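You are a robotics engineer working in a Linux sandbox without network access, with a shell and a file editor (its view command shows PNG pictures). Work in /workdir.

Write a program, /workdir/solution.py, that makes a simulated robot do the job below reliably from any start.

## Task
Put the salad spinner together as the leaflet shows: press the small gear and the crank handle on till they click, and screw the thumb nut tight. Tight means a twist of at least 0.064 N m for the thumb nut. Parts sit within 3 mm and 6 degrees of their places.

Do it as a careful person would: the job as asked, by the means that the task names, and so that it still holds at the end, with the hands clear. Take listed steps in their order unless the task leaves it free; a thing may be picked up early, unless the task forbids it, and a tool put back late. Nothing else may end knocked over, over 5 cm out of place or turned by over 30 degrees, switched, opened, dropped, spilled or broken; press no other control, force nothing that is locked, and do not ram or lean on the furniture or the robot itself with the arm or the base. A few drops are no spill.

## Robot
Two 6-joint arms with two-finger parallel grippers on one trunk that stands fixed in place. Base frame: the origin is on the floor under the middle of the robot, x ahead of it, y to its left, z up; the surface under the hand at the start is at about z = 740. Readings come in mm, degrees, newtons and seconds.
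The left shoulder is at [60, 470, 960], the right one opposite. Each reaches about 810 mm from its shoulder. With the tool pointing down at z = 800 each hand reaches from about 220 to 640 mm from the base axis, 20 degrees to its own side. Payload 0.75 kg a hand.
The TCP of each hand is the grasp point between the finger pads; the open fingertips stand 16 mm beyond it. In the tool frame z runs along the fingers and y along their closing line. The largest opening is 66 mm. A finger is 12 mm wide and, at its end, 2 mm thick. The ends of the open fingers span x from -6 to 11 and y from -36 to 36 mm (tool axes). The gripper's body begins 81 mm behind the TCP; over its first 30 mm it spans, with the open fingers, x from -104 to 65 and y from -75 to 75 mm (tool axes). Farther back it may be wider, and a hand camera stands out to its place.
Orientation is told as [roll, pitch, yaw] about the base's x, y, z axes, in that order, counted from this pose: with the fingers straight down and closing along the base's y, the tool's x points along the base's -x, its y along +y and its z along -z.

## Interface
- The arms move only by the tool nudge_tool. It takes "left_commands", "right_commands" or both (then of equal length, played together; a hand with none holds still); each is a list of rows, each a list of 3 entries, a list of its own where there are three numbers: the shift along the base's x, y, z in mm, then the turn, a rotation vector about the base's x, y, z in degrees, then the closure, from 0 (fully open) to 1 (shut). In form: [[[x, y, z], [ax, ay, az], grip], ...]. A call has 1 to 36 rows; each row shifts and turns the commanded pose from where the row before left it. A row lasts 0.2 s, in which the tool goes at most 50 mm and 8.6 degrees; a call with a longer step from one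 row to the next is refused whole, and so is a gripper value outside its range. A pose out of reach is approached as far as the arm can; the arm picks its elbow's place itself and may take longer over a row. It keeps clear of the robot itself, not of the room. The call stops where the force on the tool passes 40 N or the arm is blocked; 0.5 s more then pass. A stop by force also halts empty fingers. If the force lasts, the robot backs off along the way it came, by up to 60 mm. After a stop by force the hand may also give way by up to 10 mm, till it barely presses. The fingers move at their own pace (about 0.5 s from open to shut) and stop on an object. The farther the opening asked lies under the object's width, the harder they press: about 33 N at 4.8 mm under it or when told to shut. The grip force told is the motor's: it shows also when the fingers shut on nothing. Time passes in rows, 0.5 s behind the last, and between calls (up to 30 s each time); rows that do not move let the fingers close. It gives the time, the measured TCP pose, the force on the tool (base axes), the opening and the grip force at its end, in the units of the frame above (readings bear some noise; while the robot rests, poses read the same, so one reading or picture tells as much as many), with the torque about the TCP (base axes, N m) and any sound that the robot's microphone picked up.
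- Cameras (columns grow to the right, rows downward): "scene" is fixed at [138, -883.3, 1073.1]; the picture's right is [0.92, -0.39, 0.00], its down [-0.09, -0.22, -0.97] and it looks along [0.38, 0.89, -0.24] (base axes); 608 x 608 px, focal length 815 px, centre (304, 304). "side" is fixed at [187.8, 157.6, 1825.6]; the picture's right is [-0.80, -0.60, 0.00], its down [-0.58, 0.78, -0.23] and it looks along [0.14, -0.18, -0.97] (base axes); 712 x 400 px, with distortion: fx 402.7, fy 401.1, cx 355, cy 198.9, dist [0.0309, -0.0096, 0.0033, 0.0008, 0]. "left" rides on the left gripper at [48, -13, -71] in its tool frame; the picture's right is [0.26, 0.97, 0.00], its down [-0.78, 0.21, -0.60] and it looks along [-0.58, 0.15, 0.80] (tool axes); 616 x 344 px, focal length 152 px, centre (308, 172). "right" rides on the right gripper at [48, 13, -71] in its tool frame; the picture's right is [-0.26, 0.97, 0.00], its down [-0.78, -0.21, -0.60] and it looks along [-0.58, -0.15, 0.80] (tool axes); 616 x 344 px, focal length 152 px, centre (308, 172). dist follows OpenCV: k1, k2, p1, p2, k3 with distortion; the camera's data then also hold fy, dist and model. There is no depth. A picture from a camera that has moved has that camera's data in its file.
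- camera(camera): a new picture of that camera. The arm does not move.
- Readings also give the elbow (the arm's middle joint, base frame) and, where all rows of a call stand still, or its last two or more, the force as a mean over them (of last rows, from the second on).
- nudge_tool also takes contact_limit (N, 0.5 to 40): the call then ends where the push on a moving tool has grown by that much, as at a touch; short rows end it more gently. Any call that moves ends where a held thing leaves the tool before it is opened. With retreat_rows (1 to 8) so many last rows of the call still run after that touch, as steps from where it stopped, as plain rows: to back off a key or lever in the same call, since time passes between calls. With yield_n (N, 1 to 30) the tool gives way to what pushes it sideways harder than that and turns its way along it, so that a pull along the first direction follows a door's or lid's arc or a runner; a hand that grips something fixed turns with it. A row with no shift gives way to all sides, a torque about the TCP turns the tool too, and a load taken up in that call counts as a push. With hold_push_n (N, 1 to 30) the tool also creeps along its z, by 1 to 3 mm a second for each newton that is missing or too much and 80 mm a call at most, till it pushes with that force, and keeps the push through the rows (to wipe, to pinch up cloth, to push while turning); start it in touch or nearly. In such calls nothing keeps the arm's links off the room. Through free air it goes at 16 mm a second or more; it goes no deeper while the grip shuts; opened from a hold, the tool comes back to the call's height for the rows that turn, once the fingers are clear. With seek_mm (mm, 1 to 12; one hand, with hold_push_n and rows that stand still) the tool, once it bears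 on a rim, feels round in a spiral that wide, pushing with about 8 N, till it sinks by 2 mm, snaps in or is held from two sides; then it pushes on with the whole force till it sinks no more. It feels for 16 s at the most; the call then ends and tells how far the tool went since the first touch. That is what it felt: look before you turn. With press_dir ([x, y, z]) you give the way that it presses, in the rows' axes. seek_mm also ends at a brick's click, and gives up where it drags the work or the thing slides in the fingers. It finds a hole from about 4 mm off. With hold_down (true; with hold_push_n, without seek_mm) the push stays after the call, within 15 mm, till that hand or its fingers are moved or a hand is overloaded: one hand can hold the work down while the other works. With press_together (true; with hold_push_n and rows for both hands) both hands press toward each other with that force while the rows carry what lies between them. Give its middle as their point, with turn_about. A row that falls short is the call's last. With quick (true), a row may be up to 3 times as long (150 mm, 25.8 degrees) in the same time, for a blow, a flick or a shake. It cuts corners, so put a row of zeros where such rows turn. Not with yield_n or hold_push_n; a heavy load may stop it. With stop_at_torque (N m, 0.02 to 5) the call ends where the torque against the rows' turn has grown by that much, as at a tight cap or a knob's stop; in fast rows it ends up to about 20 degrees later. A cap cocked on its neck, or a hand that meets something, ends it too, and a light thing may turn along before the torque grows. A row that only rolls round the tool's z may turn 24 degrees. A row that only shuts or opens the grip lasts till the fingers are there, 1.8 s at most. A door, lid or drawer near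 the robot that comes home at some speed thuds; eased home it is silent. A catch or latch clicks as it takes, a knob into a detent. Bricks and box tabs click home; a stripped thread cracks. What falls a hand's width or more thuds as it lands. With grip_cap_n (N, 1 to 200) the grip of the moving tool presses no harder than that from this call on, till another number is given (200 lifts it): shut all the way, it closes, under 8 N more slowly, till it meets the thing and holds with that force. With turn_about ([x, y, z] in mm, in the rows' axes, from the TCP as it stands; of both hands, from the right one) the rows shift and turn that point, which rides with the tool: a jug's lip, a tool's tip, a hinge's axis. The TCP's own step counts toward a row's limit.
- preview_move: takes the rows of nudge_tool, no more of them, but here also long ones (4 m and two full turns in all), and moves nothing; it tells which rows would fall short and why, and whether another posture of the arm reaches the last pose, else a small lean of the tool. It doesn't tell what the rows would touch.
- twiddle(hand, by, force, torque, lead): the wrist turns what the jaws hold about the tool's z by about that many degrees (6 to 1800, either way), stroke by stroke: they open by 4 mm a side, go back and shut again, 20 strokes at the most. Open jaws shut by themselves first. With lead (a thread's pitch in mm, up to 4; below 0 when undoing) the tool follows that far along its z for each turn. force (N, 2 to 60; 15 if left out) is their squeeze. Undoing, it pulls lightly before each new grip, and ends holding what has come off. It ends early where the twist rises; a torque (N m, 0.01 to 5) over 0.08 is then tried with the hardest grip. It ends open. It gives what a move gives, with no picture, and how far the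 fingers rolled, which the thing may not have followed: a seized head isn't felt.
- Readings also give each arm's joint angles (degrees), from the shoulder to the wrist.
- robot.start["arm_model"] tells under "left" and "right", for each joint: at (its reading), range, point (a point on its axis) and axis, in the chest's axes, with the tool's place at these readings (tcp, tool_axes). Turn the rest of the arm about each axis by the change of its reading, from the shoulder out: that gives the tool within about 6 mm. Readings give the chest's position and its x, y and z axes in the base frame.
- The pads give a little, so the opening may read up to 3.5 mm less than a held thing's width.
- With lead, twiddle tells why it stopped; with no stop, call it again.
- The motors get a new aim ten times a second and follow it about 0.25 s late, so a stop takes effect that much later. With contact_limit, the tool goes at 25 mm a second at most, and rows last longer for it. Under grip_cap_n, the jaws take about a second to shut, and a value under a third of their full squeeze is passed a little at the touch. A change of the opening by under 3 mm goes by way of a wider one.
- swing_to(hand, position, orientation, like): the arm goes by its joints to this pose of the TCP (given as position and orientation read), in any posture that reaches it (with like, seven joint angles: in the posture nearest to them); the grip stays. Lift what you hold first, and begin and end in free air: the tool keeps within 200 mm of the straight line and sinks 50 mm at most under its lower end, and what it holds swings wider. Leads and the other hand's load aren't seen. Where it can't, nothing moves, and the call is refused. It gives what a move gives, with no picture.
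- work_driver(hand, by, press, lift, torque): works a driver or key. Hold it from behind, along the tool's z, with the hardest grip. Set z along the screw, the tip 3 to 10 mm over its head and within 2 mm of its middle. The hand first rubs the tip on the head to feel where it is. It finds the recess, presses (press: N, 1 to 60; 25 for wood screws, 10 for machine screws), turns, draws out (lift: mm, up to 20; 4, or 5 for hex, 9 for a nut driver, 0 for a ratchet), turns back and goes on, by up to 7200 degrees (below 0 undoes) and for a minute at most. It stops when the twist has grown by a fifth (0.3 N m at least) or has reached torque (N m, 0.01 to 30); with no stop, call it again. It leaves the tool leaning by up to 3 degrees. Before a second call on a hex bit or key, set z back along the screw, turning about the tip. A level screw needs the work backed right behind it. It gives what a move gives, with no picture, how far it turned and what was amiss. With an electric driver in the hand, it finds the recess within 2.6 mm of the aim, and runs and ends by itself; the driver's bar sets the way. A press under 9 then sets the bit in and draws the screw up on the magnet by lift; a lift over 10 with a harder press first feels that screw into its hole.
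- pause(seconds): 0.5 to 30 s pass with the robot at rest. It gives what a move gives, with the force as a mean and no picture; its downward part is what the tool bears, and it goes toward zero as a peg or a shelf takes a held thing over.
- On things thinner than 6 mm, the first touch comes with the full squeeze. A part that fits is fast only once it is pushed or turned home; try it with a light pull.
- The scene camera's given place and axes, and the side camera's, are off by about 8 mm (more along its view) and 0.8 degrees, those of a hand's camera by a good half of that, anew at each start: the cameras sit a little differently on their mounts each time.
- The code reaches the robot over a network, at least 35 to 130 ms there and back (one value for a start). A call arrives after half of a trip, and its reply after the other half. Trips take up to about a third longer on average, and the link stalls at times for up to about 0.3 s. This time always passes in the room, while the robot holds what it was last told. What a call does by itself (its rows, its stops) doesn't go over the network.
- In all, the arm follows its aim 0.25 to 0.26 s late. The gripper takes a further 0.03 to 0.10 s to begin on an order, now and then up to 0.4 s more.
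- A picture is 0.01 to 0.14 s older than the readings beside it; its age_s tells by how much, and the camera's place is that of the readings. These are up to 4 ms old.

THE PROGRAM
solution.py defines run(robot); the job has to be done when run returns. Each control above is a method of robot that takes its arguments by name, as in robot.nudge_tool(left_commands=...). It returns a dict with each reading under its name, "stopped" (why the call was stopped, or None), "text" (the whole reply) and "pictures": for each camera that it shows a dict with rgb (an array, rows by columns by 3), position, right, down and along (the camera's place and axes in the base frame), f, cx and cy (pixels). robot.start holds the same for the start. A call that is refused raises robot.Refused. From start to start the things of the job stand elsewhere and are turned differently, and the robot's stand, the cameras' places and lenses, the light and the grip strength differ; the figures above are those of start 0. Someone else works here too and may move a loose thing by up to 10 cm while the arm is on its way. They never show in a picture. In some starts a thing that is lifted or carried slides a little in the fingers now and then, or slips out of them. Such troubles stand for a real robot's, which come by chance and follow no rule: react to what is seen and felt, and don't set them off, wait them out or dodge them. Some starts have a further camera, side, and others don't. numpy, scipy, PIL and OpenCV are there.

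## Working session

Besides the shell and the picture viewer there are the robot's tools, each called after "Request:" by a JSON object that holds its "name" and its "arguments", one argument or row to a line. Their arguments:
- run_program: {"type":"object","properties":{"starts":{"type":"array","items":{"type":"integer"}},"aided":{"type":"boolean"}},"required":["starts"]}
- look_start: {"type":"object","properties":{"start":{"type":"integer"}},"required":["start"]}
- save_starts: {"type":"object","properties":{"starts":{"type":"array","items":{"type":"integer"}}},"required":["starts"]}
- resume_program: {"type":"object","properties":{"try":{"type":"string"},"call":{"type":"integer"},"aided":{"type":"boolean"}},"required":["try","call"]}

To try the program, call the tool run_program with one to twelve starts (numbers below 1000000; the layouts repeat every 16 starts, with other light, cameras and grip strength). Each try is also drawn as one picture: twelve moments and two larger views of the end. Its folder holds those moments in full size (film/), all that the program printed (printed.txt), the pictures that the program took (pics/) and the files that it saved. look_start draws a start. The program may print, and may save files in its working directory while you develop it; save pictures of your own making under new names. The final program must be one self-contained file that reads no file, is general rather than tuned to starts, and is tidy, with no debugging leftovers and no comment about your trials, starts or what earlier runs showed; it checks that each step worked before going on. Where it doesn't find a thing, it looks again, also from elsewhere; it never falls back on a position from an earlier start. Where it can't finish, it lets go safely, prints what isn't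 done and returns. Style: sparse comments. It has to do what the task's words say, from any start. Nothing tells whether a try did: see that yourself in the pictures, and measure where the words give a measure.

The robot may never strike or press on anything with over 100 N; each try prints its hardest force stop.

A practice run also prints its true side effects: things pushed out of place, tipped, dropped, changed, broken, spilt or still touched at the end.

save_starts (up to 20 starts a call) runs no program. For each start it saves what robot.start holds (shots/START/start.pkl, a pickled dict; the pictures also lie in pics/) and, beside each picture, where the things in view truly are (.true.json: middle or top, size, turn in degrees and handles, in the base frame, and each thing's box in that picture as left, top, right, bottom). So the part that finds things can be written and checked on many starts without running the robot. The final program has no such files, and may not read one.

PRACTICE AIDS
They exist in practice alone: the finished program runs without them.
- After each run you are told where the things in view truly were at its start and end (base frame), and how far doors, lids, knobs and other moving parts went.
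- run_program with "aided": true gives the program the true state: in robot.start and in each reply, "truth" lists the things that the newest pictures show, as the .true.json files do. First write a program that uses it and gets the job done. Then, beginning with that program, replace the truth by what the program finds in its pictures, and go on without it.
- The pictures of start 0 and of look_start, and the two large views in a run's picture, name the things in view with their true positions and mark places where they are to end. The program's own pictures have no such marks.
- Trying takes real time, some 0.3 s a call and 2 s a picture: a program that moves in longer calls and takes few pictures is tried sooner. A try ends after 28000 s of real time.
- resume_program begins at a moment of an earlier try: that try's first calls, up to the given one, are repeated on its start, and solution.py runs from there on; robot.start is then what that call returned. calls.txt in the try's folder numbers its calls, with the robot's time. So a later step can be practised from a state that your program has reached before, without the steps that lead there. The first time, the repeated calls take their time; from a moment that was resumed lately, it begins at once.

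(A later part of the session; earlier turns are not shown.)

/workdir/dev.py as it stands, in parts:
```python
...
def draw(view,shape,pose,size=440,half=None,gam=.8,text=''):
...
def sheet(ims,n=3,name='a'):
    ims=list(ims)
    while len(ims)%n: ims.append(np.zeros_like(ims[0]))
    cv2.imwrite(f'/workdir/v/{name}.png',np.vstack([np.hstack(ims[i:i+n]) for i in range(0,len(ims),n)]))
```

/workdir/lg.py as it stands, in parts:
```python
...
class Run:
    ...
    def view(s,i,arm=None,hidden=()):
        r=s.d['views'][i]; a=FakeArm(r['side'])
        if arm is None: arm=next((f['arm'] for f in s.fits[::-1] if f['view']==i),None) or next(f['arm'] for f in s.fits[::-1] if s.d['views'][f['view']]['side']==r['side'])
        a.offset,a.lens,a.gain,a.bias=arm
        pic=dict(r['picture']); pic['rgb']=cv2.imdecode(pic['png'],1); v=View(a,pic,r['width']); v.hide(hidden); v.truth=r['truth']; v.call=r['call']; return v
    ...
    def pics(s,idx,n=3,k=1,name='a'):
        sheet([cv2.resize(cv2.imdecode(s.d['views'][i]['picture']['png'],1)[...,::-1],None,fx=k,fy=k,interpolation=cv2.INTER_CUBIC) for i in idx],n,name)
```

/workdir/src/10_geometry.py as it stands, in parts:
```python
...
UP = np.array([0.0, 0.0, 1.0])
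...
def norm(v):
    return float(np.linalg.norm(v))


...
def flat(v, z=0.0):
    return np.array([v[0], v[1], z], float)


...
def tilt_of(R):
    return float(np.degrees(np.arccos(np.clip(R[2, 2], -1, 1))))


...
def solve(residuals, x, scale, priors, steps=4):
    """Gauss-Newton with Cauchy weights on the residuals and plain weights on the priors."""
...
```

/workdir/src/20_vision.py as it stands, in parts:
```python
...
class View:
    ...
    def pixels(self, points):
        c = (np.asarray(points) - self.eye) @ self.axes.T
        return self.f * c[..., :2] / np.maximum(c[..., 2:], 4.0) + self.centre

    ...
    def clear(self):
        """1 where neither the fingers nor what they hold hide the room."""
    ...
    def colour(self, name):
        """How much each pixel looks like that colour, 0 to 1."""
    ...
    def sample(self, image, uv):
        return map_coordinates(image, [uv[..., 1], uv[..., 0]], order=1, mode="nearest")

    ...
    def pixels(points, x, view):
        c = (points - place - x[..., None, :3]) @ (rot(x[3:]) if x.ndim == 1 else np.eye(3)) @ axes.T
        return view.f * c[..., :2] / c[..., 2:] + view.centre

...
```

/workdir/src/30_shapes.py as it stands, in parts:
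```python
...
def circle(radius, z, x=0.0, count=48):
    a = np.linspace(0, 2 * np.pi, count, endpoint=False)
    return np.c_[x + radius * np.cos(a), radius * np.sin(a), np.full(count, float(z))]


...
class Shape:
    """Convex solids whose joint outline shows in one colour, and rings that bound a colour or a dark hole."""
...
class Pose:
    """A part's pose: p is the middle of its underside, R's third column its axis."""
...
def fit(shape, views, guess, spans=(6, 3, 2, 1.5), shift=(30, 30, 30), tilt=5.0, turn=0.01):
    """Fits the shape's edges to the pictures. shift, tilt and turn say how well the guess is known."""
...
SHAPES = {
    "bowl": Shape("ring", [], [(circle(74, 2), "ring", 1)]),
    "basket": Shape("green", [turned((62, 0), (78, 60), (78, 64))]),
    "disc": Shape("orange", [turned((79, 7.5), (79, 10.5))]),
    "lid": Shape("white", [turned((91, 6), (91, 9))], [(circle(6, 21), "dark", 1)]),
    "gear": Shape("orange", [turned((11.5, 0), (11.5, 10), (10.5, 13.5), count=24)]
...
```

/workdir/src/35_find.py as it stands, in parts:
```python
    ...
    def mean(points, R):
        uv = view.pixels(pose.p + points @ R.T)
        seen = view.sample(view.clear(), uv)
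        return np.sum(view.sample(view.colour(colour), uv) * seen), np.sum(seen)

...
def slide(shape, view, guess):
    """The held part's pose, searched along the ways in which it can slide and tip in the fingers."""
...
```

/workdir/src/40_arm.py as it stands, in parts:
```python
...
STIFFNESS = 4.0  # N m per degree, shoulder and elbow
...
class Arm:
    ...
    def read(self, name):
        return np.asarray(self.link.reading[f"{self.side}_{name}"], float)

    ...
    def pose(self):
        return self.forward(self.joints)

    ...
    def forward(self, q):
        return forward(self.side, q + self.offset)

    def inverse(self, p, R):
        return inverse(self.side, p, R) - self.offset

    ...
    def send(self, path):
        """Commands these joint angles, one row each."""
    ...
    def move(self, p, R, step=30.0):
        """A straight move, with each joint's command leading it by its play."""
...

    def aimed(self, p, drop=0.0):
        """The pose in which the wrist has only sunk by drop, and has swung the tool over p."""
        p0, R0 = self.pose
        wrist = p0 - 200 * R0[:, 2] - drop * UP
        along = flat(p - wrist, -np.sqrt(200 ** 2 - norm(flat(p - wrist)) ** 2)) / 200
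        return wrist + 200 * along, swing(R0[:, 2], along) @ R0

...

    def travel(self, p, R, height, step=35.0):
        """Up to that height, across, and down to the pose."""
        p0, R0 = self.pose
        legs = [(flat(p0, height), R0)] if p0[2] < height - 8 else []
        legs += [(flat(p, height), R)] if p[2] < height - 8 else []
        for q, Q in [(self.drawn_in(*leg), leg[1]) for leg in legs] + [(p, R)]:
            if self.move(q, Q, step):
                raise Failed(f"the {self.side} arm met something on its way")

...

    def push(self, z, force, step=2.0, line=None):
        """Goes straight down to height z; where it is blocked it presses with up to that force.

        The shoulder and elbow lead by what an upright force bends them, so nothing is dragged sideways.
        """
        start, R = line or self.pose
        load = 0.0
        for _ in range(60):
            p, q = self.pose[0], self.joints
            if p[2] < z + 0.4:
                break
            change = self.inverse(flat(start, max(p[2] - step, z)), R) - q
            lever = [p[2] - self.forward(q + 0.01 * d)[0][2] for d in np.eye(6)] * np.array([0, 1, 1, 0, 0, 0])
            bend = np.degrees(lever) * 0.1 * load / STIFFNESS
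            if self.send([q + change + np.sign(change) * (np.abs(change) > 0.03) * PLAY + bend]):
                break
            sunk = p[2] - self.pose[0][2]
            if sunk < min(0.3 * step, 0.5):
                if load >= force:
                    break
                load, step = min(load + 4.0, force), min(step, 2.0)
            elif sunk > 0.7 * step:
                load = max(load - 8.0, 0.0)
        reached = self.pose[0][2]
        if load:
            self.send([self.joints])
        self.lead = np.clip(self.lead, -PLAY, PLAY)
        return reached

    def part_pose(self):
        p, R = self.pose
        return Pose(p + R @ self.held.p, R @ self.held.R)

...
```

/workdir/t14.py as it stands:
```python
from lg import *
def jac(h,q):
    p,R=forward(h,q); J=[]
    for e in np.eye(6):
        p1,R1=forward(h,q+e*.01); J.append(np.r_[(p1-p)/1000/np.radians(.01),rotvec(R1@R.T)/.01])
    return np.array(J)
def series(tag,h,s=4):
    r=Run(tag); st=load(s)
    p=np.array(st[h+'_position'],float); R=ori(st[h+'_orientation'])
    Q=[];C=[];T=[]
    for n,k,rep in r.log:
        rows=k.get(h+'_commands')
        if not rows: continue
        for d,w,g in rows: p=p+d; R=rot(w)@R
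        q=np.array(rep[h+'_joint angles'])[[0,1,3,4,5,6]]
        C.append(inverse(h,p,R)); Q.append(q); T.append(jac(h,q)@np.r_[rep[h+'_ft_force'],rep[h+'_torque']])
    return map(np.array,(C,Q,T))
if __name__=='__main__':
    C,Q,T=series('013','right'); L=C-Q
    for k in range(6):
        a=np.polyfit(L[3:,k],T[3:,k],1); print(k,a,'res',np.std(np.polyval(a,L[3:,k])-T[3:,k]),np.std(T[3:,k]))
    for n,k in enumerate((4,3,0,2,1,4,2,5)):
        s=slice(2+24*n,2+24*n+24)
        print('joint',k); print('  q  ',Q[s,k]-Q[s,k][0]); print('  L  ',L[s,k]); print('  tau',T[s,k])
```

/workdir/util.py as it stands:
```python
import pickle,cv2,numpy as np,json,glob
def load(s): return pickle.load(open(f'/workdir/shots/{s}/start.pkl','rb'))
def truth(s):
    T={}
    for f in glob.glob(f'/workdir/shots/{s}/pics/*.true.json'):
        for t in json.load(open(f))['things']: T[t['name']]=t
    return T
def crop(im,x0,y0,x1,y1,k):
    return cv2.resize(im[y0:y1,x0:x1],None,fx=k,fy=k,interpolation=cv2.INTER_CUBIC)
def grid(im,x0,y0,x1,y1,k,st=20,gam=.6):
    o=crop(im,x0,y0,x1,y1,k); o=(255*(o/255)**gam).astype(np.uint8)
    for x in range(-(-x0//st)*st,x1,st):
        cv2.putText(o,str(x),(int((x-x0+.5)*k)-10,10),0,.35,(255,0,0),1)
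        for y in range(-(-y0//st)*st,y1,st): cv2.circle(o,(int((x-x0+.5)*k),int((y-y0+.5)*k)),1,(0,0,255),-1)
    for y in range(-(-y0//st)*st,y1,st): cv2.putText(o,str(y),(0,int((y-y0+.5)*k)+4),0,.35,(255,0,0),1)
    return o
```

```bash
cd /workdir && cat > t15.py <<'E'
from t14 import *
C,Q,T=series('013','right'); L=C-Q
r=Run('013')
for i in list(range(0,28))+list(range(28,194,4)):
    e=forward('right',Q[i])[0]-forward('right',C[i])[0]
    print(i,'L',L[i],'tau',T[i],'e',e)
print(r.log[10][1],r.log[10][2]['text'])
E
python3 t15.py
```

```text
0 L [ 0.14  0.81 -1.9  -0.4   1.07  0.09] tau [-0.21  1.19  2.71 -0.14  1.63  0.01] e [-2.73 -3.15 -2.42]
1 L [ 0.13  0.35 -0.12 -0.51  0.16  0.49] tau [-0.36 -1.55 -1.03 -0.06 -0.05  0.05] e [-0.13  0.73  2.62]
2 L [ 0.13  0.35 -0.42 -0.51  0.36  0.49] tau [ 0.12 -1.62 -1.38  0.1  -0.29 -0.01] e [-0.62  0.14  1.12]
3 L [ 0.13  0.35 -0.41 -0.51  0.25  0.49] tau [-0.27 -1.39 -1.23 -0.07 -0.26  0.01] e [-0.84 -0.13  1.12]
4 L [ 0.13  0.35 -0.41 -0.51  0.15  0.39] tau [-0.23 -0.51  0.24 -0.05  0.44 -0.  ] e [-1.06 -0.39  1.13]
5 L [ 0.13  0.15 -0.41 -0.51  0.05  0.39] tau [ 0.17 -0.28  1.02  0.12  1.03  0.02] e [-1.47 -0.88 -0.69]
6 L [ 0.13  0.15 -0.41 -0.52 -0.05  0.39] tau [ 0.18 -0.1   0.9   0.09  0.84 -0.  ] e [-1.69 -1.15 -0.69]
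7 L [ 0.13 -0.05 -0.41 -0.52 -0.15  0.39] tau [ 0.03  0.21  1.8   0.05  1.45 -0.  ] e [-2.1  -1.64 -2.5 ]
8 L [ 0.13 -0.05 -0.41 -0.32  0.05  0.49] tau [-0.05 -0.72 -0.47  0.05  0.08  0.05] e [-1.14 -1.54 -2.5 ]
9 L [ 0.13 -0.05 -0.41 -0.32 -0.05  0.39] tau [-0.42 -0.29  0.39 -0.11  0.57 -0.01] e [-1.36 -1.8  -2.5 ]
10 L [ 0.13 -0.04 -0.41 -0.52  0.25  0.49] tau [-0.08 -0.99 -1.16 -0.11 -0.4  -0.02] e [-1.2  -0.57 -2.5 ]
11 L [ 0.13 -0.04 -0.41 -0.52  0.25  0.49] tau [-0.43 -1.02 -1.06 -0.22 -0.31 -0.06] e [-1.2  -0.57 -2.5 ]
12 L [ 0.13 -0.04 -0.51 -0.52  0.15  0.49] tau [-0.02 -0.19  0.75 -0.06  0.78 -0.  ] e [-1.74 -1.22 -3.  ]
13 L [ 0.13 -0.04 -0.51 -0.32  0.45  0.4 ] tau [-0.43 -0.95 -1.54 -0.1  -0.72 -0.01] e [-0.56 -0.85 -2.99]
14 L [ 0.13 -0.04 -0.51 -0.32  0.35  0.4 ] tau [ 0.3  -0.6   0.11  0.15  0.35  0.01] e [-0.78 -1.11 -2.99]
15 L [ 0.13 -0.04 -0.51 -0.32  0.25  0.4 ] tau [ 0.15 -0.38  0.47  0.02  0.58 -0.06] e [-1.   -1.38 -2.99]
16 L [ 0.13 -0.04 -0.51 -0.32  0.15  0.4 ] tau [ 0.37 -0.47  0.53  0.06  0.69 -0.03] e [-1.23 -1.65 -2.99]
17 L [ 0.13 -0.04 -0.51 -0.42  0.05  0.4 ] tau [-0.06  0.79  2.12 -0.08  1.37 -0.01] e [-1.71 -1.7  -3.  ]
18 L [ 0.13 -0.14 -0.31 -0.42 -0.05  0.4 ] tau [-0.08  1.17  3.02 -0.04  1.91 -0.  ] e [-1.39 -1.33 -2.9 ]
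19 L [ 0.13 -0.14 -0.51 -0.62  0.34  0.5 ] tau [ 0.23 -0.55 -1.41  0.06 -0.82  0.02] e [-1.64 -0.59 -3.89]
20 L [ 0.13 -0.14 -0.51 -0.62  0.24  0.5 ] tau [ 0.24 -0.99 -1.71  0.03 -0.87 -0.01] e [-1.86 -0.85 -3.9 ]
21 L [ 0.13 -0.14 -0.51 -0.42  0.14  0.5 ] tau [ 0.08 -0.68 -0.29  0.08  0.16  0.03] e [-1.58 -1.55 -3.9 ]
22 L [ 0.13 -0.14 -0.51 -0.42  0.04  0.5 ] tau [ 0.19 -0.27  0.    0.12  0.23  0.01] e [-1.8  -1.82 -3.91]
23 L [ 0.13 -0.14 -0.51 -0.42 -0.06  0.5 ] tau [ 0.24 -0.39  0.39  0.13  0.61  0.05] e [-2.03 -2.09 -3.92]
24 L [ 0.13 -0.14 -0.51 -0.42  0.44  0.5 ] tau [-0.59 -0.61 -1.08 -0.22 -0.5  -0.03] e [-0.9  -0.75 -3.87]
25 L [ 0.13 -0.14 -0.61 -0.42  0.34  0.5 ] tau [ 0.19 -0.24 -0.32  0.07 -0.09 -0.01] e [-1.44 -1.4  -4.39]
26 L [ 0.13 -0.14 -0.61 -0.32  0.34  0.51] tau [0.06 0.11 1.22 0.06 0.98 0.02] e [-1.19 -1.61 -4.39]
27 L [ 0.13 -0.14 -0.51 -0.22  0.34  0.41] tau [-0.28 -0.06  0.16 -0.04  0.22  0.01] e [-0.62 -1.44 -3.88]
28 L [ 0.13 -0.14 -0.51 -0.12  0.34  0.41] tau [-0.07 -0.24  0.38 -0.01  0.46 -0.02] e [-0.36 -1.66 -3.88]
32 L [ 0.13 -0.14 -0.81 -0.22  0.74  0.22] tau [ 0.36 -0.45 -0.51  0.09 -0.18 -0.01] e [-0.67 -1.51 -5.39]
36 L [ 0.13 -0.24 -0.71 -0.53  0.55  0.33] tau [-0.02  0.46  0.24 -0.07 -0.05 -0.01] e [-1.66 -1.14 -5.8 ]
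40 L [ 0.13 -0.14 -0.81 -0.13  0.55  0.34] tau [-0.03 -0.26 -0.54 -0.06 -0.34 -0.01] e [-0.86 -2.26 -5.42]
44 L [ 0.03 -0.14 -1.02 -0.23  0.85  0.04] tau [-0.17 -0.92 -1.89 -0.12 -1.05 -0.01] e [-1.78 -1.43 -6.42]
48 L [ 0.03 -0.14 -1.02  0.17  0.85  0.05] tau [ 0.38 -0.63 -0.86  0.12 -0.37  0.02] e [-0.77 -2.29 -6.46]
52 L [ 0.15 -0.14 -1.02 -0.43  0.85  0.25] tau [-0.37 -0.44 -0.71 -0.19 -0.48  0.  ] e [-1.42 -1.7  -6.4 ]
56 L [ 0.31 -0.14 -1.02 -0.43  0.75  0.15] tau [-0.01  0.52  1.08 -0.06  0.53 -0.05] e [-0.5  -2.88 -6.41]
60 L [-0.03 -0.14 -1.11 -0.23  0.75  0.05] tau [-0.34 -0.45 -1.51 -0.06 -0.97  0.02] e [-2.75 -1.73 -6.94]
64 L [ 0.13 -0.14 -1.11 -0.23  0.85  0.05] tau [-0.64  0.13  0.37 -0.14  0.18  0.02] e [-1.37 -2.38 -6.93]
68 L [ 0.09 -0.14 -1.11 -0.23  0.75  0.05] tau [0.05 0.19 0.35 0.04 0.13 0.03] e [-1.88 -2.42 -6.94]
72 L [ 0.15 -0.15 -1.11 -0.23  0.85 -0.05] tau [ 0.25 -0.24 -0.77  0.13 -0.5  -0.01] e [-1.22 -2.49 -6.93]
76 L [ 0.19 -0.15 -1.   -0.23  0.65  0.15] tau [ 0.09 -1.11 -2.21  0.03 -1.22 -0.  ] e [-1.07 -2.87 -6.44]
80 L [ 0.19 -0.16 -1.09 -0.23  0.94  0.15] tau [ 0.24 -0.82 -2.02  0.07 -1.24 -0.03] e [-0.72 -2.45 -6.93]
84 L [ 0.09 -0.07 -1.18 -0.23  0.94  0.15] tau [-0.2  -0.28 -1.69 -0.08 -1.16  0.01] e [-1.66 -2.16 -6.53]
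88 L [ 0.09 -0.08 -0.97 -0.23  0.74  0.15] tau [-0.45 -0.69 -1.57 -0.18 -0.88 -0.02] e [-1.48 -1.91 -5.54]
92 L [ 0.09 -0.09 -0.86 -0.23  0.84  0.15] tau [ 0.46 -0.42 -1.27  0.18 -0.78  0.  ] e [-0.93 -1.24 -5.06]
96 L [ 0.09 -0.1  -1.14 -0.23  0.94  0.15] tau [-0.28  0.31  0.05 -0.11 -0.18  0.05] e [-1.69 -2.17 -6.55]
100 L [ 0.09  0.04 -1.33 -0.23  0.93  0.15] tau [-0.39 -0.86 -1.8  -0.16 -1.05 -0.03] e [-2.18 -2.78 -6.18]
104 L [ 0.09  0.24 -1.33 -0.23  0.93  0.15] tau [-0.19 -0.37 -0.96 -0.06 -0.63 -0.  ] e [-1.95 -2.5  -4.39]
108 L [ 0.09  0.43 -1.52 -0.23  1.03  0.15] tau [0.2  0.04 0.23 0.04 0.17 0.  ] e [-2.16 -2.76 -3.57]
112 L [ 0.09  0.63 -1.51 -0.13  1.02  0.05] tau [ 0.05 -0.6  -0.18  0.1   0.13  0.02] e [-1.67 -2.68 -1.79]
116 L [-0.01  0.82 -1.5  -0.13  1.02  0.05] tau [-0.04 -0.57  0.12  0.03  0.49  0.02] e [-2.13 -1.83  0.  ]
120 L [-0.01  0.72 -1.49 -0.23  0.82  0.05] tau [ 0.23 -0.72 -0.38  0.08  0.17  0.01] e [-2.93 -2.28 -0.86]
124 L [-0.01  0.66 -1.59 -0.13  1.22  0.05] tau [-0.21 -0.61 -0.9   0.01 -0.59  0.01] e [-2.17 -1.89 -1.85]
128 L [-0.01  0.66 -2.09 -0.23  1.22  0.04] tau [ 0.16  0.16 -0.23  0.03 -0.31 -0.02] e [-4.09 -3.74 -4.26]
132 L [-0.01  0.66 -2.49 -0.23  1.52  0.04] tau [ 0.    0.05 -0.31 -0.   -0.4   0.  ] e [-4.76 -4.59 -6.21]
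136 L [-0.01  0.66 -2.59 -0.23  1.43  0.04] tau [ 0.19 -0.44 -1.47  0.03 -1.07 -0.02] e [-5.32 -5.28 -6.67]
140 L [-0.01  0.76 -2.8  -0.23  1.43  0.03] tau [-0.18 -0.1  -1.03 -0.08 -0.77 -0.03] e [-5.87 -5.96 -6.73]
144 L [-0.01  0.76 -2.9  -0.33  1.43  0.03] tau [ 0.37  0.5   0.25  0.14 -0.14  0.04] e [-6.46 -6.17 -7.18]
148 L [-0.01  0.85 -3.09 -0.53  1.23  0.03] tau [-0.02  0.53  0.16  0.01 -0.29  0.01] e [-7.99 -6.98 -7.12]
152 L [-0.01  0.94 -3.08 -0.53  1.33  0.03] tau [ 0.23 -0.15 -1.76  0.12 -1.22  0.01] e [-7.67 -6.59 -6.27]
156 L [-0.01  0.93 -3.17 -0.52  1.23  0.03] tau [-0.03 -0.57 -1.57  0.02 -0.87  0.02] e [-8.26 -7.32 -6.66]
160 L [-0.01  1.02 -2.76 -0.52  1.23  0.03] tau [-0.08 -0.19 -1.08 -0.07 -0.77 -0.05] e [-6.78 -5.49 -4.  ]
164 L [-0.01  1.02 -2.85 -0.52  1.12  0.03] tau [-0.42  0.18 -0.23 -0.19 -0.41  0.02] e [-7.36 -6.2  -4.4 ]
168 L [-0.11  1.01 -2.94 -0.52  1.12  0.03] tau [ 0.14 -0.1  -0.72  0.08 -0.68 -0.01] e [-8.39 -6.14 -4.83]
172 L [-0.11  1.11 -2.84 -0.53  0.93 -0.17] tau [ 0.09  0.27  0.61 -0.02  0.24  0.01] e [-8.36 -6.09 -3.45]
176 L [-0.11  1.11 -2.84 -0.53  0.93  0.23] tau [ 0.16 -0.36 -0.4   0.11 -0.17  0.03] e [-8.36 -6.09 -3.45]
180 L [-0.11  1.11 -2.85 -0.54  0.84  0.24] tau [ 0.47 -0.45 -0.95  0.17 -0.61 -0.01] e [-8.58 -6.35 -3.41]
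184 L [-0.11  1.11 -2.85 -0.54  0.84  0.24] tau [-0.3  -0.23 -1.09 -0.12 -0.91 -0.02] e [-8.58 -6.35 -3.41]
188 L [-0.1   1.12 -2.85 -0.55  0.74  0.34] tau [-0.32 -0.37 -0.37 -0.11 -0.2   0.  ] e [-8.8  -6.62 -3.36]
192 L [-0.1   1.12 -2.86 -0.85  0.65  0.45] tau [-0.21 -0.78 -1.43 -0.15 -0.67 -0.04] e [-9.8  -6.24 -3.28]
{'right_commands': [[[0.2238158868636333, 0.26786092275558815, -0.001977835194338695], [0.07673772048755927, -0.06411959306696569, -6.2688805697530635e-06], 0.0]]} clock: 13.0
left_position: [297.1, 349.6, 1008.7]
left_orientation: [-0.9, -0.1, 0.1]
left_ft_force: [3.1, -1.2, 0.7]
left_torque: [0.04, 0.02, 0.01]
left_gripper_width: 65.8
left_grasp_force: 0.0
left_joint angles: [26.4, -17.0, 0.0, 117.7, 0.7, 78.8, 26.2]
left_elbow: [31.8, 485.8, 1264.2]
right_position: [395.6, -70.7, 876.3]
right_orientation: [-0.1, 0.1, 50.1]
right_ft_force: [-0.7, -2.1, 1.2]
right_torque: [-0.09, 0.14, 0.01]
right_gripper_width: 66.1
right_grasp_force: 0.0
right_joint angles: [50.0, 38.5, 0.0, 67.3, -0.1, 74.3, -0.1]
right_elbow: [210.1, -291.7, 1158.3]
right joints allow a turn about the tool's z of: [170.0, -170.0]
chest position: [0.1, 0.1, 960.0]
chest axes: [[1.0, 0.0, 0.0], [0.0, 1.0, 0.0], [0.0, 0.0, 1.0]]
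```

```bash
cd /workdir && python3 - <<'E'
from lg import *
r=Run('010')
print([(i,v['side'],v['call']) for i,v in enumerate(r.d['views'])])
r.pics([10,11,12,13,14,16,17,18],2,1.3)
E
```

```text
[(0, 'left', 0), (1, 'left', 2), (2, 'left', 4), (3, 'right', 4), (4, 'right', 6), (5, 'right', 8), (6, 'left', 12), (7, 'left', 16), (8, 'right', 21), (9, 'right', 25), (10, 'left', 29), (11, 'left', 32), (12, 'left', 39), (13, 'left', 42), (14, 'left', 66), (15, 'left', 68), (16, 'left', 71), (17, 'left', 77), (18, 'left', 80), (19, 'left', 101)]
```

View /workdir/v/a.png

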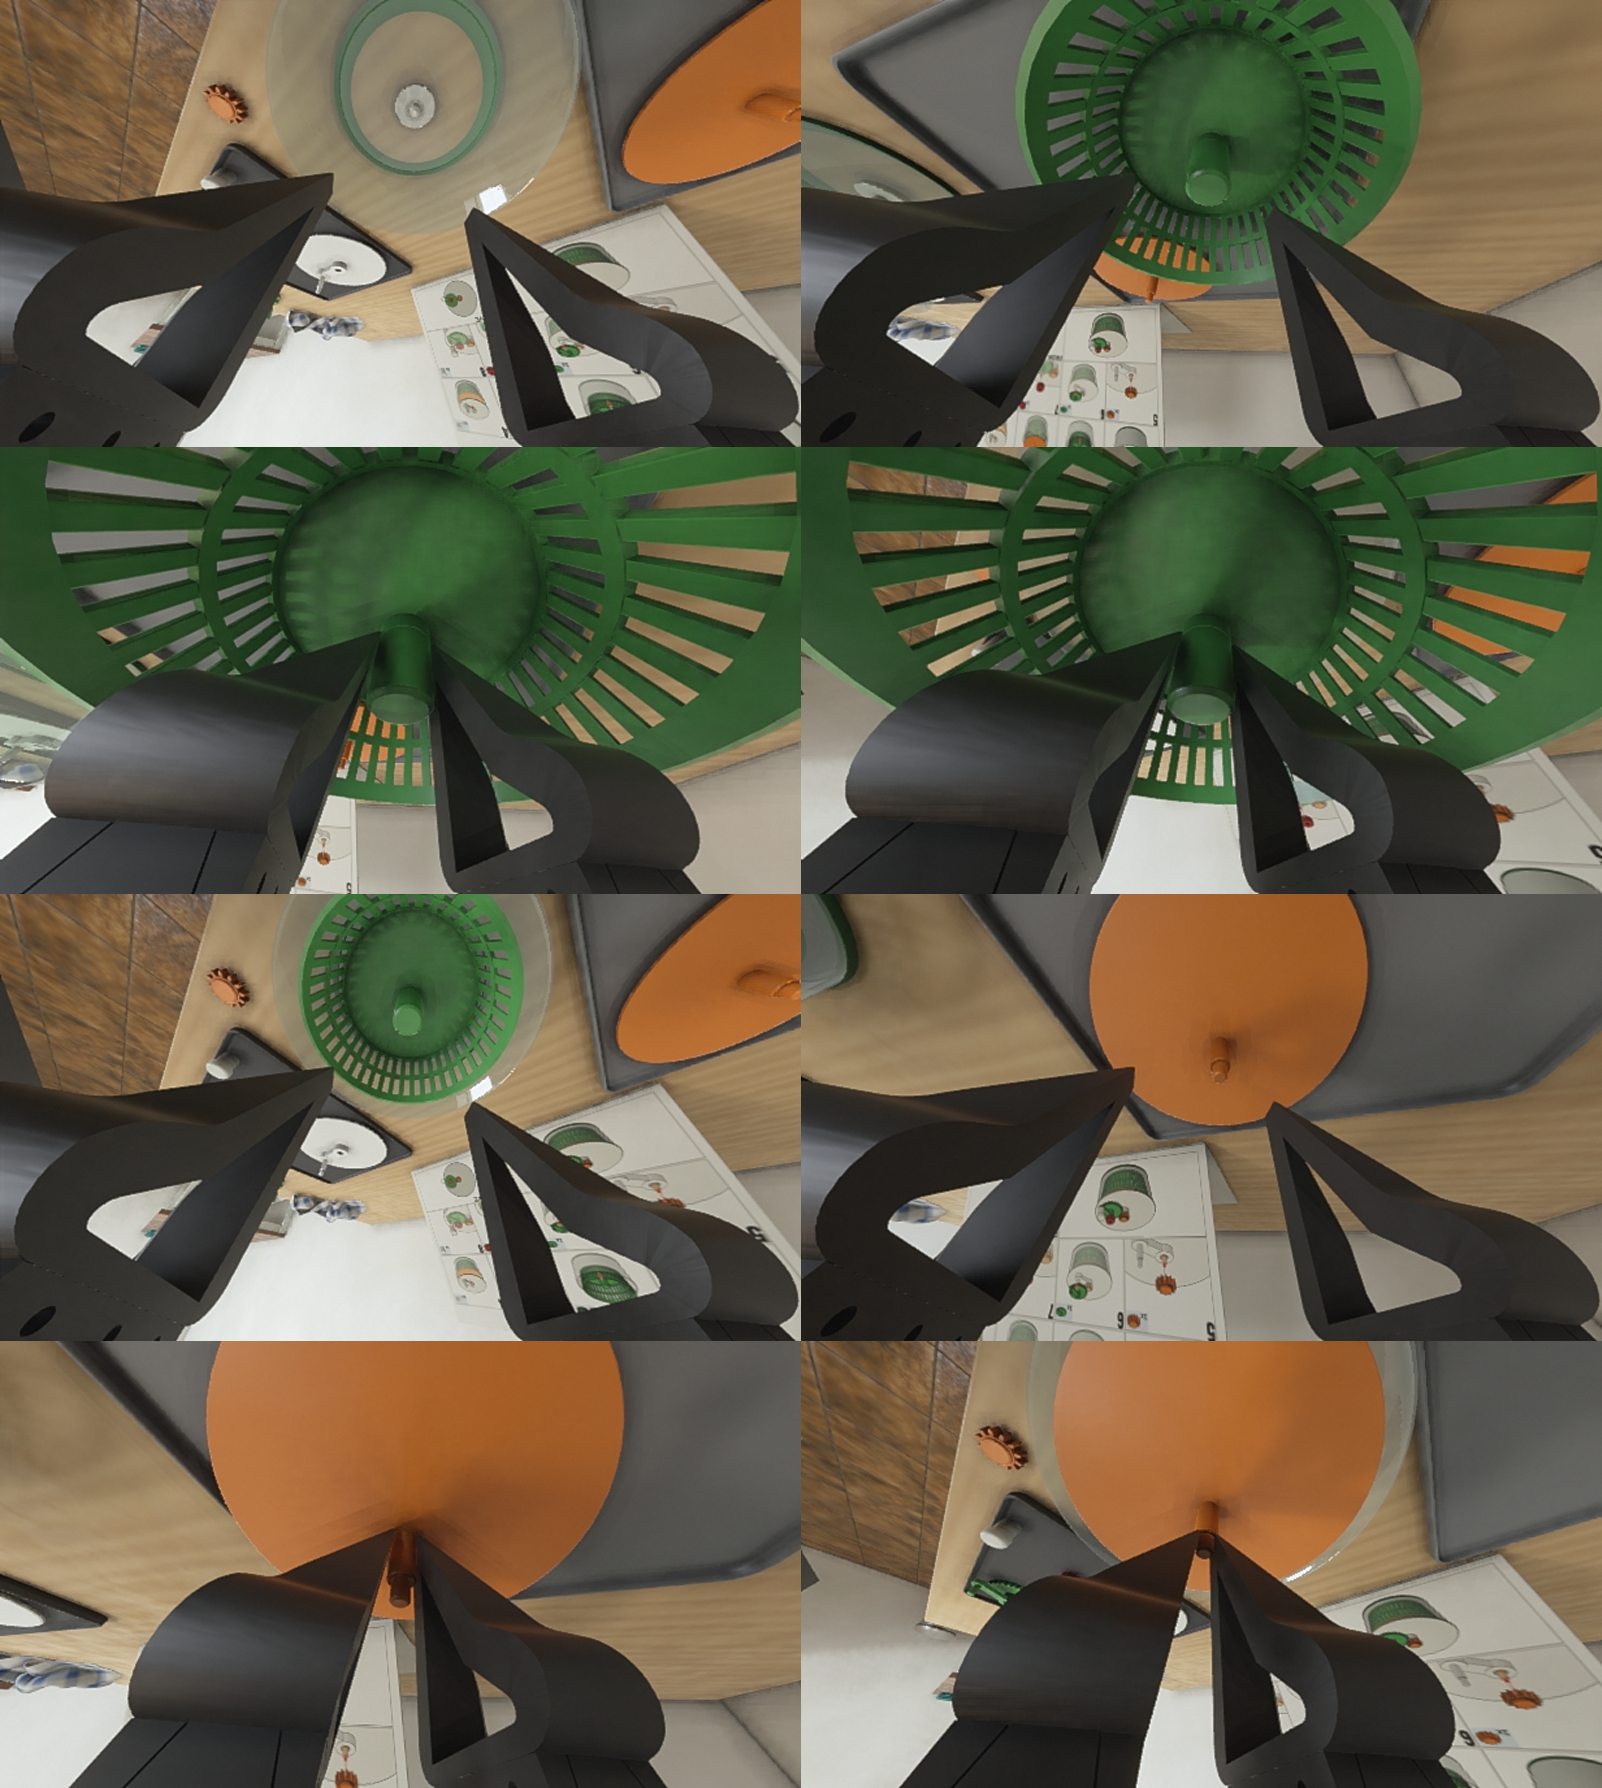

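```bash
cd /workdir && cat > t16.py <<'E'
from lg import *
r=Run('010')
out=[]
for i in (11,14,15):
    v=r.view(i); f=[f for f in r.fits if f['view']==i and f['name']=='basket'][-1]; p,R=f['result'][:2]
    zs=np.arange(0,64,.5); prof=[]
    for z in zs:
        uv=v.pixels(p+circle(59.5+z*16/60,z,count=720)@R.T); s=v.sample(v.clear(),uv)>.9
        prof.append(v.sample(v.colour('green'),uv)[s].mean())
    print(i,p,' '.join('%d:%d'%(z,x*100) for z,x in list(zip(zs,prof))[::2]))
E
python3 t16.py
```

```text
11 [431.31 284.54 744.06] 0:100 1:100 2:100 3:100 4:100 5:100 6:100 7:99 8:99 9:98 10:95 11:90 12:86 13:84 14:82 15:80 16:78 17:77 18:76 19:76 20:75 21:75 22:74 23:73 24:73 25:75 26:79 27:82 28:88 29:95 30:99 31:99 32:100 33:100 34:99 35:98 36:91 37:78 38:70 39:65 40:62 41:61 42:61 43:60 44:60 45:59 46:58 47:57 48:56 49:54 50:53 51:52 52:54 53:60 54:71 55:81 56:89 57:99 58:100 59:100 60:99 61:99 62:99 63:99
14 [424.48 -39.29 748.83] 0:100 1:100 2:100 3:100 4:100 5:100 6:99 7:99 8:99 9:99 10:99 11:97 12:94 13:88 14:82 15:78 16:74 17:72 18:71 19:70 20:70 21:70 22:71 23:73 24:74 25:75 26:77 27:79 28:82 29:86 30:91 31:96 32:99 33:99 34:99 35:99 36:95 37:85 38:71 39:63 40:59 41:57 42:56 43:56 44:55 45:55 46:55 47:54 48:54 49:54 50:55 51:58 52:63 53:69 54:75 55:83 56:91 57:97 58:99 59:99 60:100 61:100 62:100 63:100
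15 [424.87 -39.37 749.11] 0:100 1:100 2:100 3:100 4:100 5:100 6:100 7:99 8:99 9:99 10:99 11:97 12:93 13:87 14:81 15:77 16:74 17:72 18:71 19:70 20:70 21:71 22:72 23:73 24:75 25:76 26:78 27:80 28:82 29:86 30:91 31:95 32:99 33:99 34:99 35:99 36:96 37:87 38:73 39:64 40:59 41:57 42:56 43:56 44:55 45:56 46:55 47:55 48:55 49:55 50:57 51:59 52:64 53:69 54:75 55:82 56:91 57:97 58:99 59:99 60:100 61:100 62:100 63:100
```

```bash
cd /workdir
python3 - <<'E'
s=open('src/40_arm.py').read()
a=s.index('    def aimed(self'); b=s.index('    def travel(self')
s=s[:a]+'''    def turn_joints(self, change):
        """Turns single joints; the others keep their commands."""
        play, start = self.play(), self.joints
        stopped = self.send([start + change + np.where(change == 0, np.clip(self.lead, -play, play), np.sign(change) * play)])
        self.lead = np.where((self.joints - start) * np.sign(change) > 0.1, np.sign(change) * play, np.clip(self.lead, -play, play))
        return stopped

    def lever(self, point):
        """How far a point of the tool moves for each degree of each joint."""
        q = self.joints
        places = [p + R @ point for p, R in map(self.forward, [q, *(q + 0.01 * np.eye(6))])]
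        return 100 * (np.array(places[1:]) - places[0])

    def lower(self, p, R):
        """Comes down on the pose in shrinking steps, so that the big joints don't reverse."""
        for _ in range(5):
            gap = self.pose[0][2] - p[2]
            if gap < 1.5 and norm(flat(self.pose[0] - p)) < 2.5:
                break
            if self.move(p + UP * 0.4 * gap * (gap > 7), R, 12.0):
                break

    def aim(self, point, target, tolerance):
        """Swings the wrist until the shoulder alone would bring that point of the tool down on the target."""
        for _ in range(8):
            p, R = self.pose
            lever, miss = self.lever(point), target - p - R @ point
            miss -= lever[1] * miss[2] / lever[1, 2]
            change = np.linalg.solve(lever[3:5, :2].T, miss[:2])
            change *= np.abs(change) * np.linalg.norm(lever[3:5, :2], axis=1) > tolerance
            if not change.any():
                break
            self.turn_joints(np.r_[0, 0, 0, np.clip(change, -1, 1), 0])

    def dip(self, depth):
        return self.turn_joints(np.eye(6)[1] * depth / -self.lever(np.zeros(3))[1, 2])

'''+s[b:]
a=s.index('    def push(self'); b=s.index('    def part_pose')
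s=s[:a]+'''    def push(self, p, R, force, step=4.0):
        """Goes down to the pose; where it is blocked it presses with up to that force. Gives the height left.

        The shoulder and elbow lead by what an upright force bends them, so nothing is dragged sideways.
        """
        load, play = 0.0, self.play()
        for _ in range(40):
            z, q = self.pose[0][2], self.joints
            if z < p[2] + 0.7:
                break
            change = self.inverse(flat(p, max(z - step, p[2])), R) - q
            bend = -np.degrees(self.lever(np.zeros(3))[:, 2]) * [0, 1, 1, 0, 0, 0] * load / 1000 / STIFFNESS
            lead = np.where(np.abs(change) > 0.15, np.sign(change) * play, np.clip(self.lead, -play, play))
            if self.send([q + change + np.r_[lead[0], play[1], lead[2:]] + bend]):
                break
            sunk = z - self.pose[0][2]
            if sunk < 0.8:
                if load >= force:
                    break
                load = min(load + 4.0, force)
            elif sunk > 0.7 * step:
                load = max(load - 8.0, 0.0)
        left = self.pose[0][2] - p[2]
        self.send([self.joints])
        return left

'''+s[b:]
open('src/40_arm.py','w').write(s)
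s=open('src/30_shapes.py').read()
s+='''HELD = {**SHAPES, "basket": Shape("green", SHAPES["basket"].solids, [
    (circle(74.4, 56), "green", -1), (circle(69.3, 36.5), "green", 1), (circle(67.5, 30), "green", -1)])}
'''
open('src/30_shapes.py','w').write(s)
E
cat > t17.py <<'E'
from lg import *
r=Run('010'); ims=[]
for i in (11,12,13):
    v=r.view(i); f=[f for f in r.fits if f['view']==i and f['name']=='basket'][-1]; g=Pose(*f['guess'])
    for dz in (0,15):
        g2=Pose(g.p+UP*dz+[2,0,0],g.R); s=slide(HELD['basket'],v,g2); p=fit(HELD['basket'],[v],s,(4,2,1.5),(3,3,3),3.)
        print(i,g.p,s.p,p.p,v.R.T@(p.p-v.p),tilt_of(p.R),p.support,p.count)
    ims.append(draw(v,HELD['basket'],p,600))
sheet(ims,3)
E
python3 t17.py
```

```text
11 [434.61 285.61 744.99] [430.25 288.8  747.16] [430.31 288.14 747.38] [13.3   5.16 72.98] 3.37888048307219 0.18571428571428572 130
11 [434.61 285.61 744.99] [430.65 288.57 747.82] [430.6  287.82 747.16] [12.94  5.01 73.27] 3.2222708692822253 0.18688981868898186 134
12 [432.37 283.55 767.38] [433.05 284.2  767.1 ] [432.73 284.02 766.7 ] [ 4.65  0.59 30.76] 0.6330368962614386 0.1565934065934066 57
12 [432.37 283.55 767.38] [431.61 284.87 766.52] [431.88 284.41 766.4 ] [ 5.62  0.56 30.88] 0.574122199664935 0.18126888217522658 60
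13 [416.25 -24.33 828.96] [420.08 -26.87 828.53] [419.68 -27.02 828.05] [ 6.4   1.   30.94] 1.0418031072546339 0.2153846153846154 70
13 [416.25 -24.33 828.96] [421.   -28.07 827.54] [420.74 -28.05 827.84] [ 5.01  1.26 31.42] 0.2599427708782273 0.20054945054945056 73
```

```bash
cd /workdir && cat e7.py | head -40; python3 - <<'E'
from util import *
import cv2
ims=[]
for s in range(16):
    T=truth(s); im=np.full((330,500,3),255,np.uint8)
    px=lambda p:(int(250-p[1]*.42),int(330-(p[0]-40)*.42))
    for n,t in T.items():
        c=t['centre']
        if 'tray' in n:
            a=np.radians(t['yaw']); R=np.array([[np.cos(a),-np.sin(a)],[np.sin(a),np.cos(a)]]); sz=t['size']
            pts=np.array([px(np.array(c[:2])+R@[i*150,j*170]) for i,j in((1,1),(1,-1),(-1,-1),(-1,1))]); cv2.polylines(im,[pts],1,(0,0,0),1)
    for n,t in T.items():
        k=n.split()[-1]; r={'bowl':88,'basket':78,'disc':79,'lid':91,'wheel':38,'gear':16,'nut':14,'handle':12}.get(k)
        if r: cv2.circle(im,px(t['centre']),int(r*.42),{'bowl':(200,120,0),'basket':(0,150,0),'disc':(0,120,255),'lid':(120,120,120),'wheel':(0,150,0),'gear':(0,120,255),'nut':(0,0,220),'handle':(120,120,120)}[k],2)
    cv2.circle(im,px((60,-470)),int(600*.42),(255,0,255),1); cv2.circle(im,px((60,470)),int(610*.42),(255,0,255),1)
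    cv2.line(im,px((250,600)),px((250,-600)),(180,180,180),1); cv2.putText(im,str(s),(5,25),0,.8,(0,0,0),2)
    ims.append(im[20:270])
cv2.imwrite('v/a.png',np.vstack([np.hstack(ims[i:i+4]) for i in range(0,16,4)]))
print(T['black parts tray'])
E
```

```text
def lean(h,p,yaw=0,lim=560):
    d=np.r_[p[:2]-np.array([60,470 if h=='left' else -470]),0]; r=np.linalg.norm(d); d/=r
    t=np.degrees(np.arcsin(np.clip((r-lim)/200,0,.7)))
    return rot(np.cross(d,[0,0,1])*t)@rot([0,0,yaw])@R0
def run(robot):
    x=X(robot); a=Arm(x,'right'); l=Arm(x,'left')
    T={t['name'].split()[1]:np.array(t['centre']) for t in robot.start['truth']}
    l.move([300,350,1020],R0); a.move([300,-350,1020],R0)
    for arm,names in ((a,['lid']),(l,['disc','basket'])):
        h=arm.h
        for n in names:
            c=T[n]
            for d,yaw in (([-60,0,900],0),([0,0,850],0),([-30,0,860],50),([-30,0,860],-50),([-130,0,880],0))[:5 if n!='basket' else 2]:
                p=np.r_[c[:2],0]+d; arm.move(p,lean(h,p,yaw)); x.call('camera',camera=h)
        for p in (np.array([380,0,930.]),np.r_[T['bowl'][:2],900],np.r_[T['bowl'][:2]-[30,0],870]):
            arm.move(p,lean(h,p)); x.call('camera',camera=h)
        arm.move(p+[0,0,70],lean(h,p)); arm.move([300,350*(1 if h=='left' else -1),1020],R0)
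    x.save()
    if T['gear'][0]<305:
        R=rot([0,0,0])@R0; p=np.r_[T['gear'][:2],763]; P=np.array([290,-460,1010.]); ax=np.array([-.85,.52,0])
        a.move(p+[0,0,110],R); a.move(p+[0,0,40],R); x.call('camera',camera='right'); a.move(p,R,step=10); a.fine(p,R); x.call('camera',camera='right')
        a.grip(1); x.show('right'); a.move(p+[0,0,130],R); x.call('camera',camera='right'); a.move(P,R)
        a.move(P,rot(ax*14)@R); x.call('camera',camera='scene'); a.move(P,rot(ax*65)@R); x.call('camera',camera='scene')
        a.move(P,R); a.move(p+[0,0,130],R); a.move(p+[0,0,10],R); a.fine(p+[0,0,1],R); a.grip(0); a.move(p+[0,0,120],R); a.move([300,-350,1020],R0)
    c=T['bowl']; arm=a if c[1]<0 else l; h=arm.h
    u=np.r_[np.array([60,470 if h=='left' else -470])-c[:2],0]; u/=np.linalg.norm(u)
    yv=u if h=='left' else -u
    R=rot(np.cross([0,0,1],u)*11)@rot([0,0,np.degrees(np.arctan2(-yv[0],yv[1]))])@R0
    p=np.r_[c[:2],820]+u*85.5
    arm.move(p+[0,0,120],R); arm.move(p-R[:,2]*45,R,grip=.4); x.call('camera',camera=h); arm.move(p,R,step=10); arm.fine(p,R,tol=1.5); x.call('camera',camera=h)
    arm.grip(1); x.show(h,'grip'); arm.move(p+[0,0,15],R,step=5); x.show(h,'lift'); x.call('camera',camera=h); x.call('camera',camera='scene')
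    p=p+[-90,0,0]; arm.move(p+[0,0,15],R,step=10); x.show(h); x.call('camera',camera='scene'); arm.move(p,R,step=4); x.show(h); arm.grip(.4); x.show(h); arm.move(p-R[:,2]*60,R); x.call('camera',camera=h)
    x.save()
{'name': 'black parts tray', 'centre': [432.0, -262.0, 746.0], 'size': [300.0, 340.0, 12.0], 'yaw': -87.0, 'tilt': 0, 'foot_top_z': [740.0, 752.0], 'box': [0, 0, 207, 152]}
```

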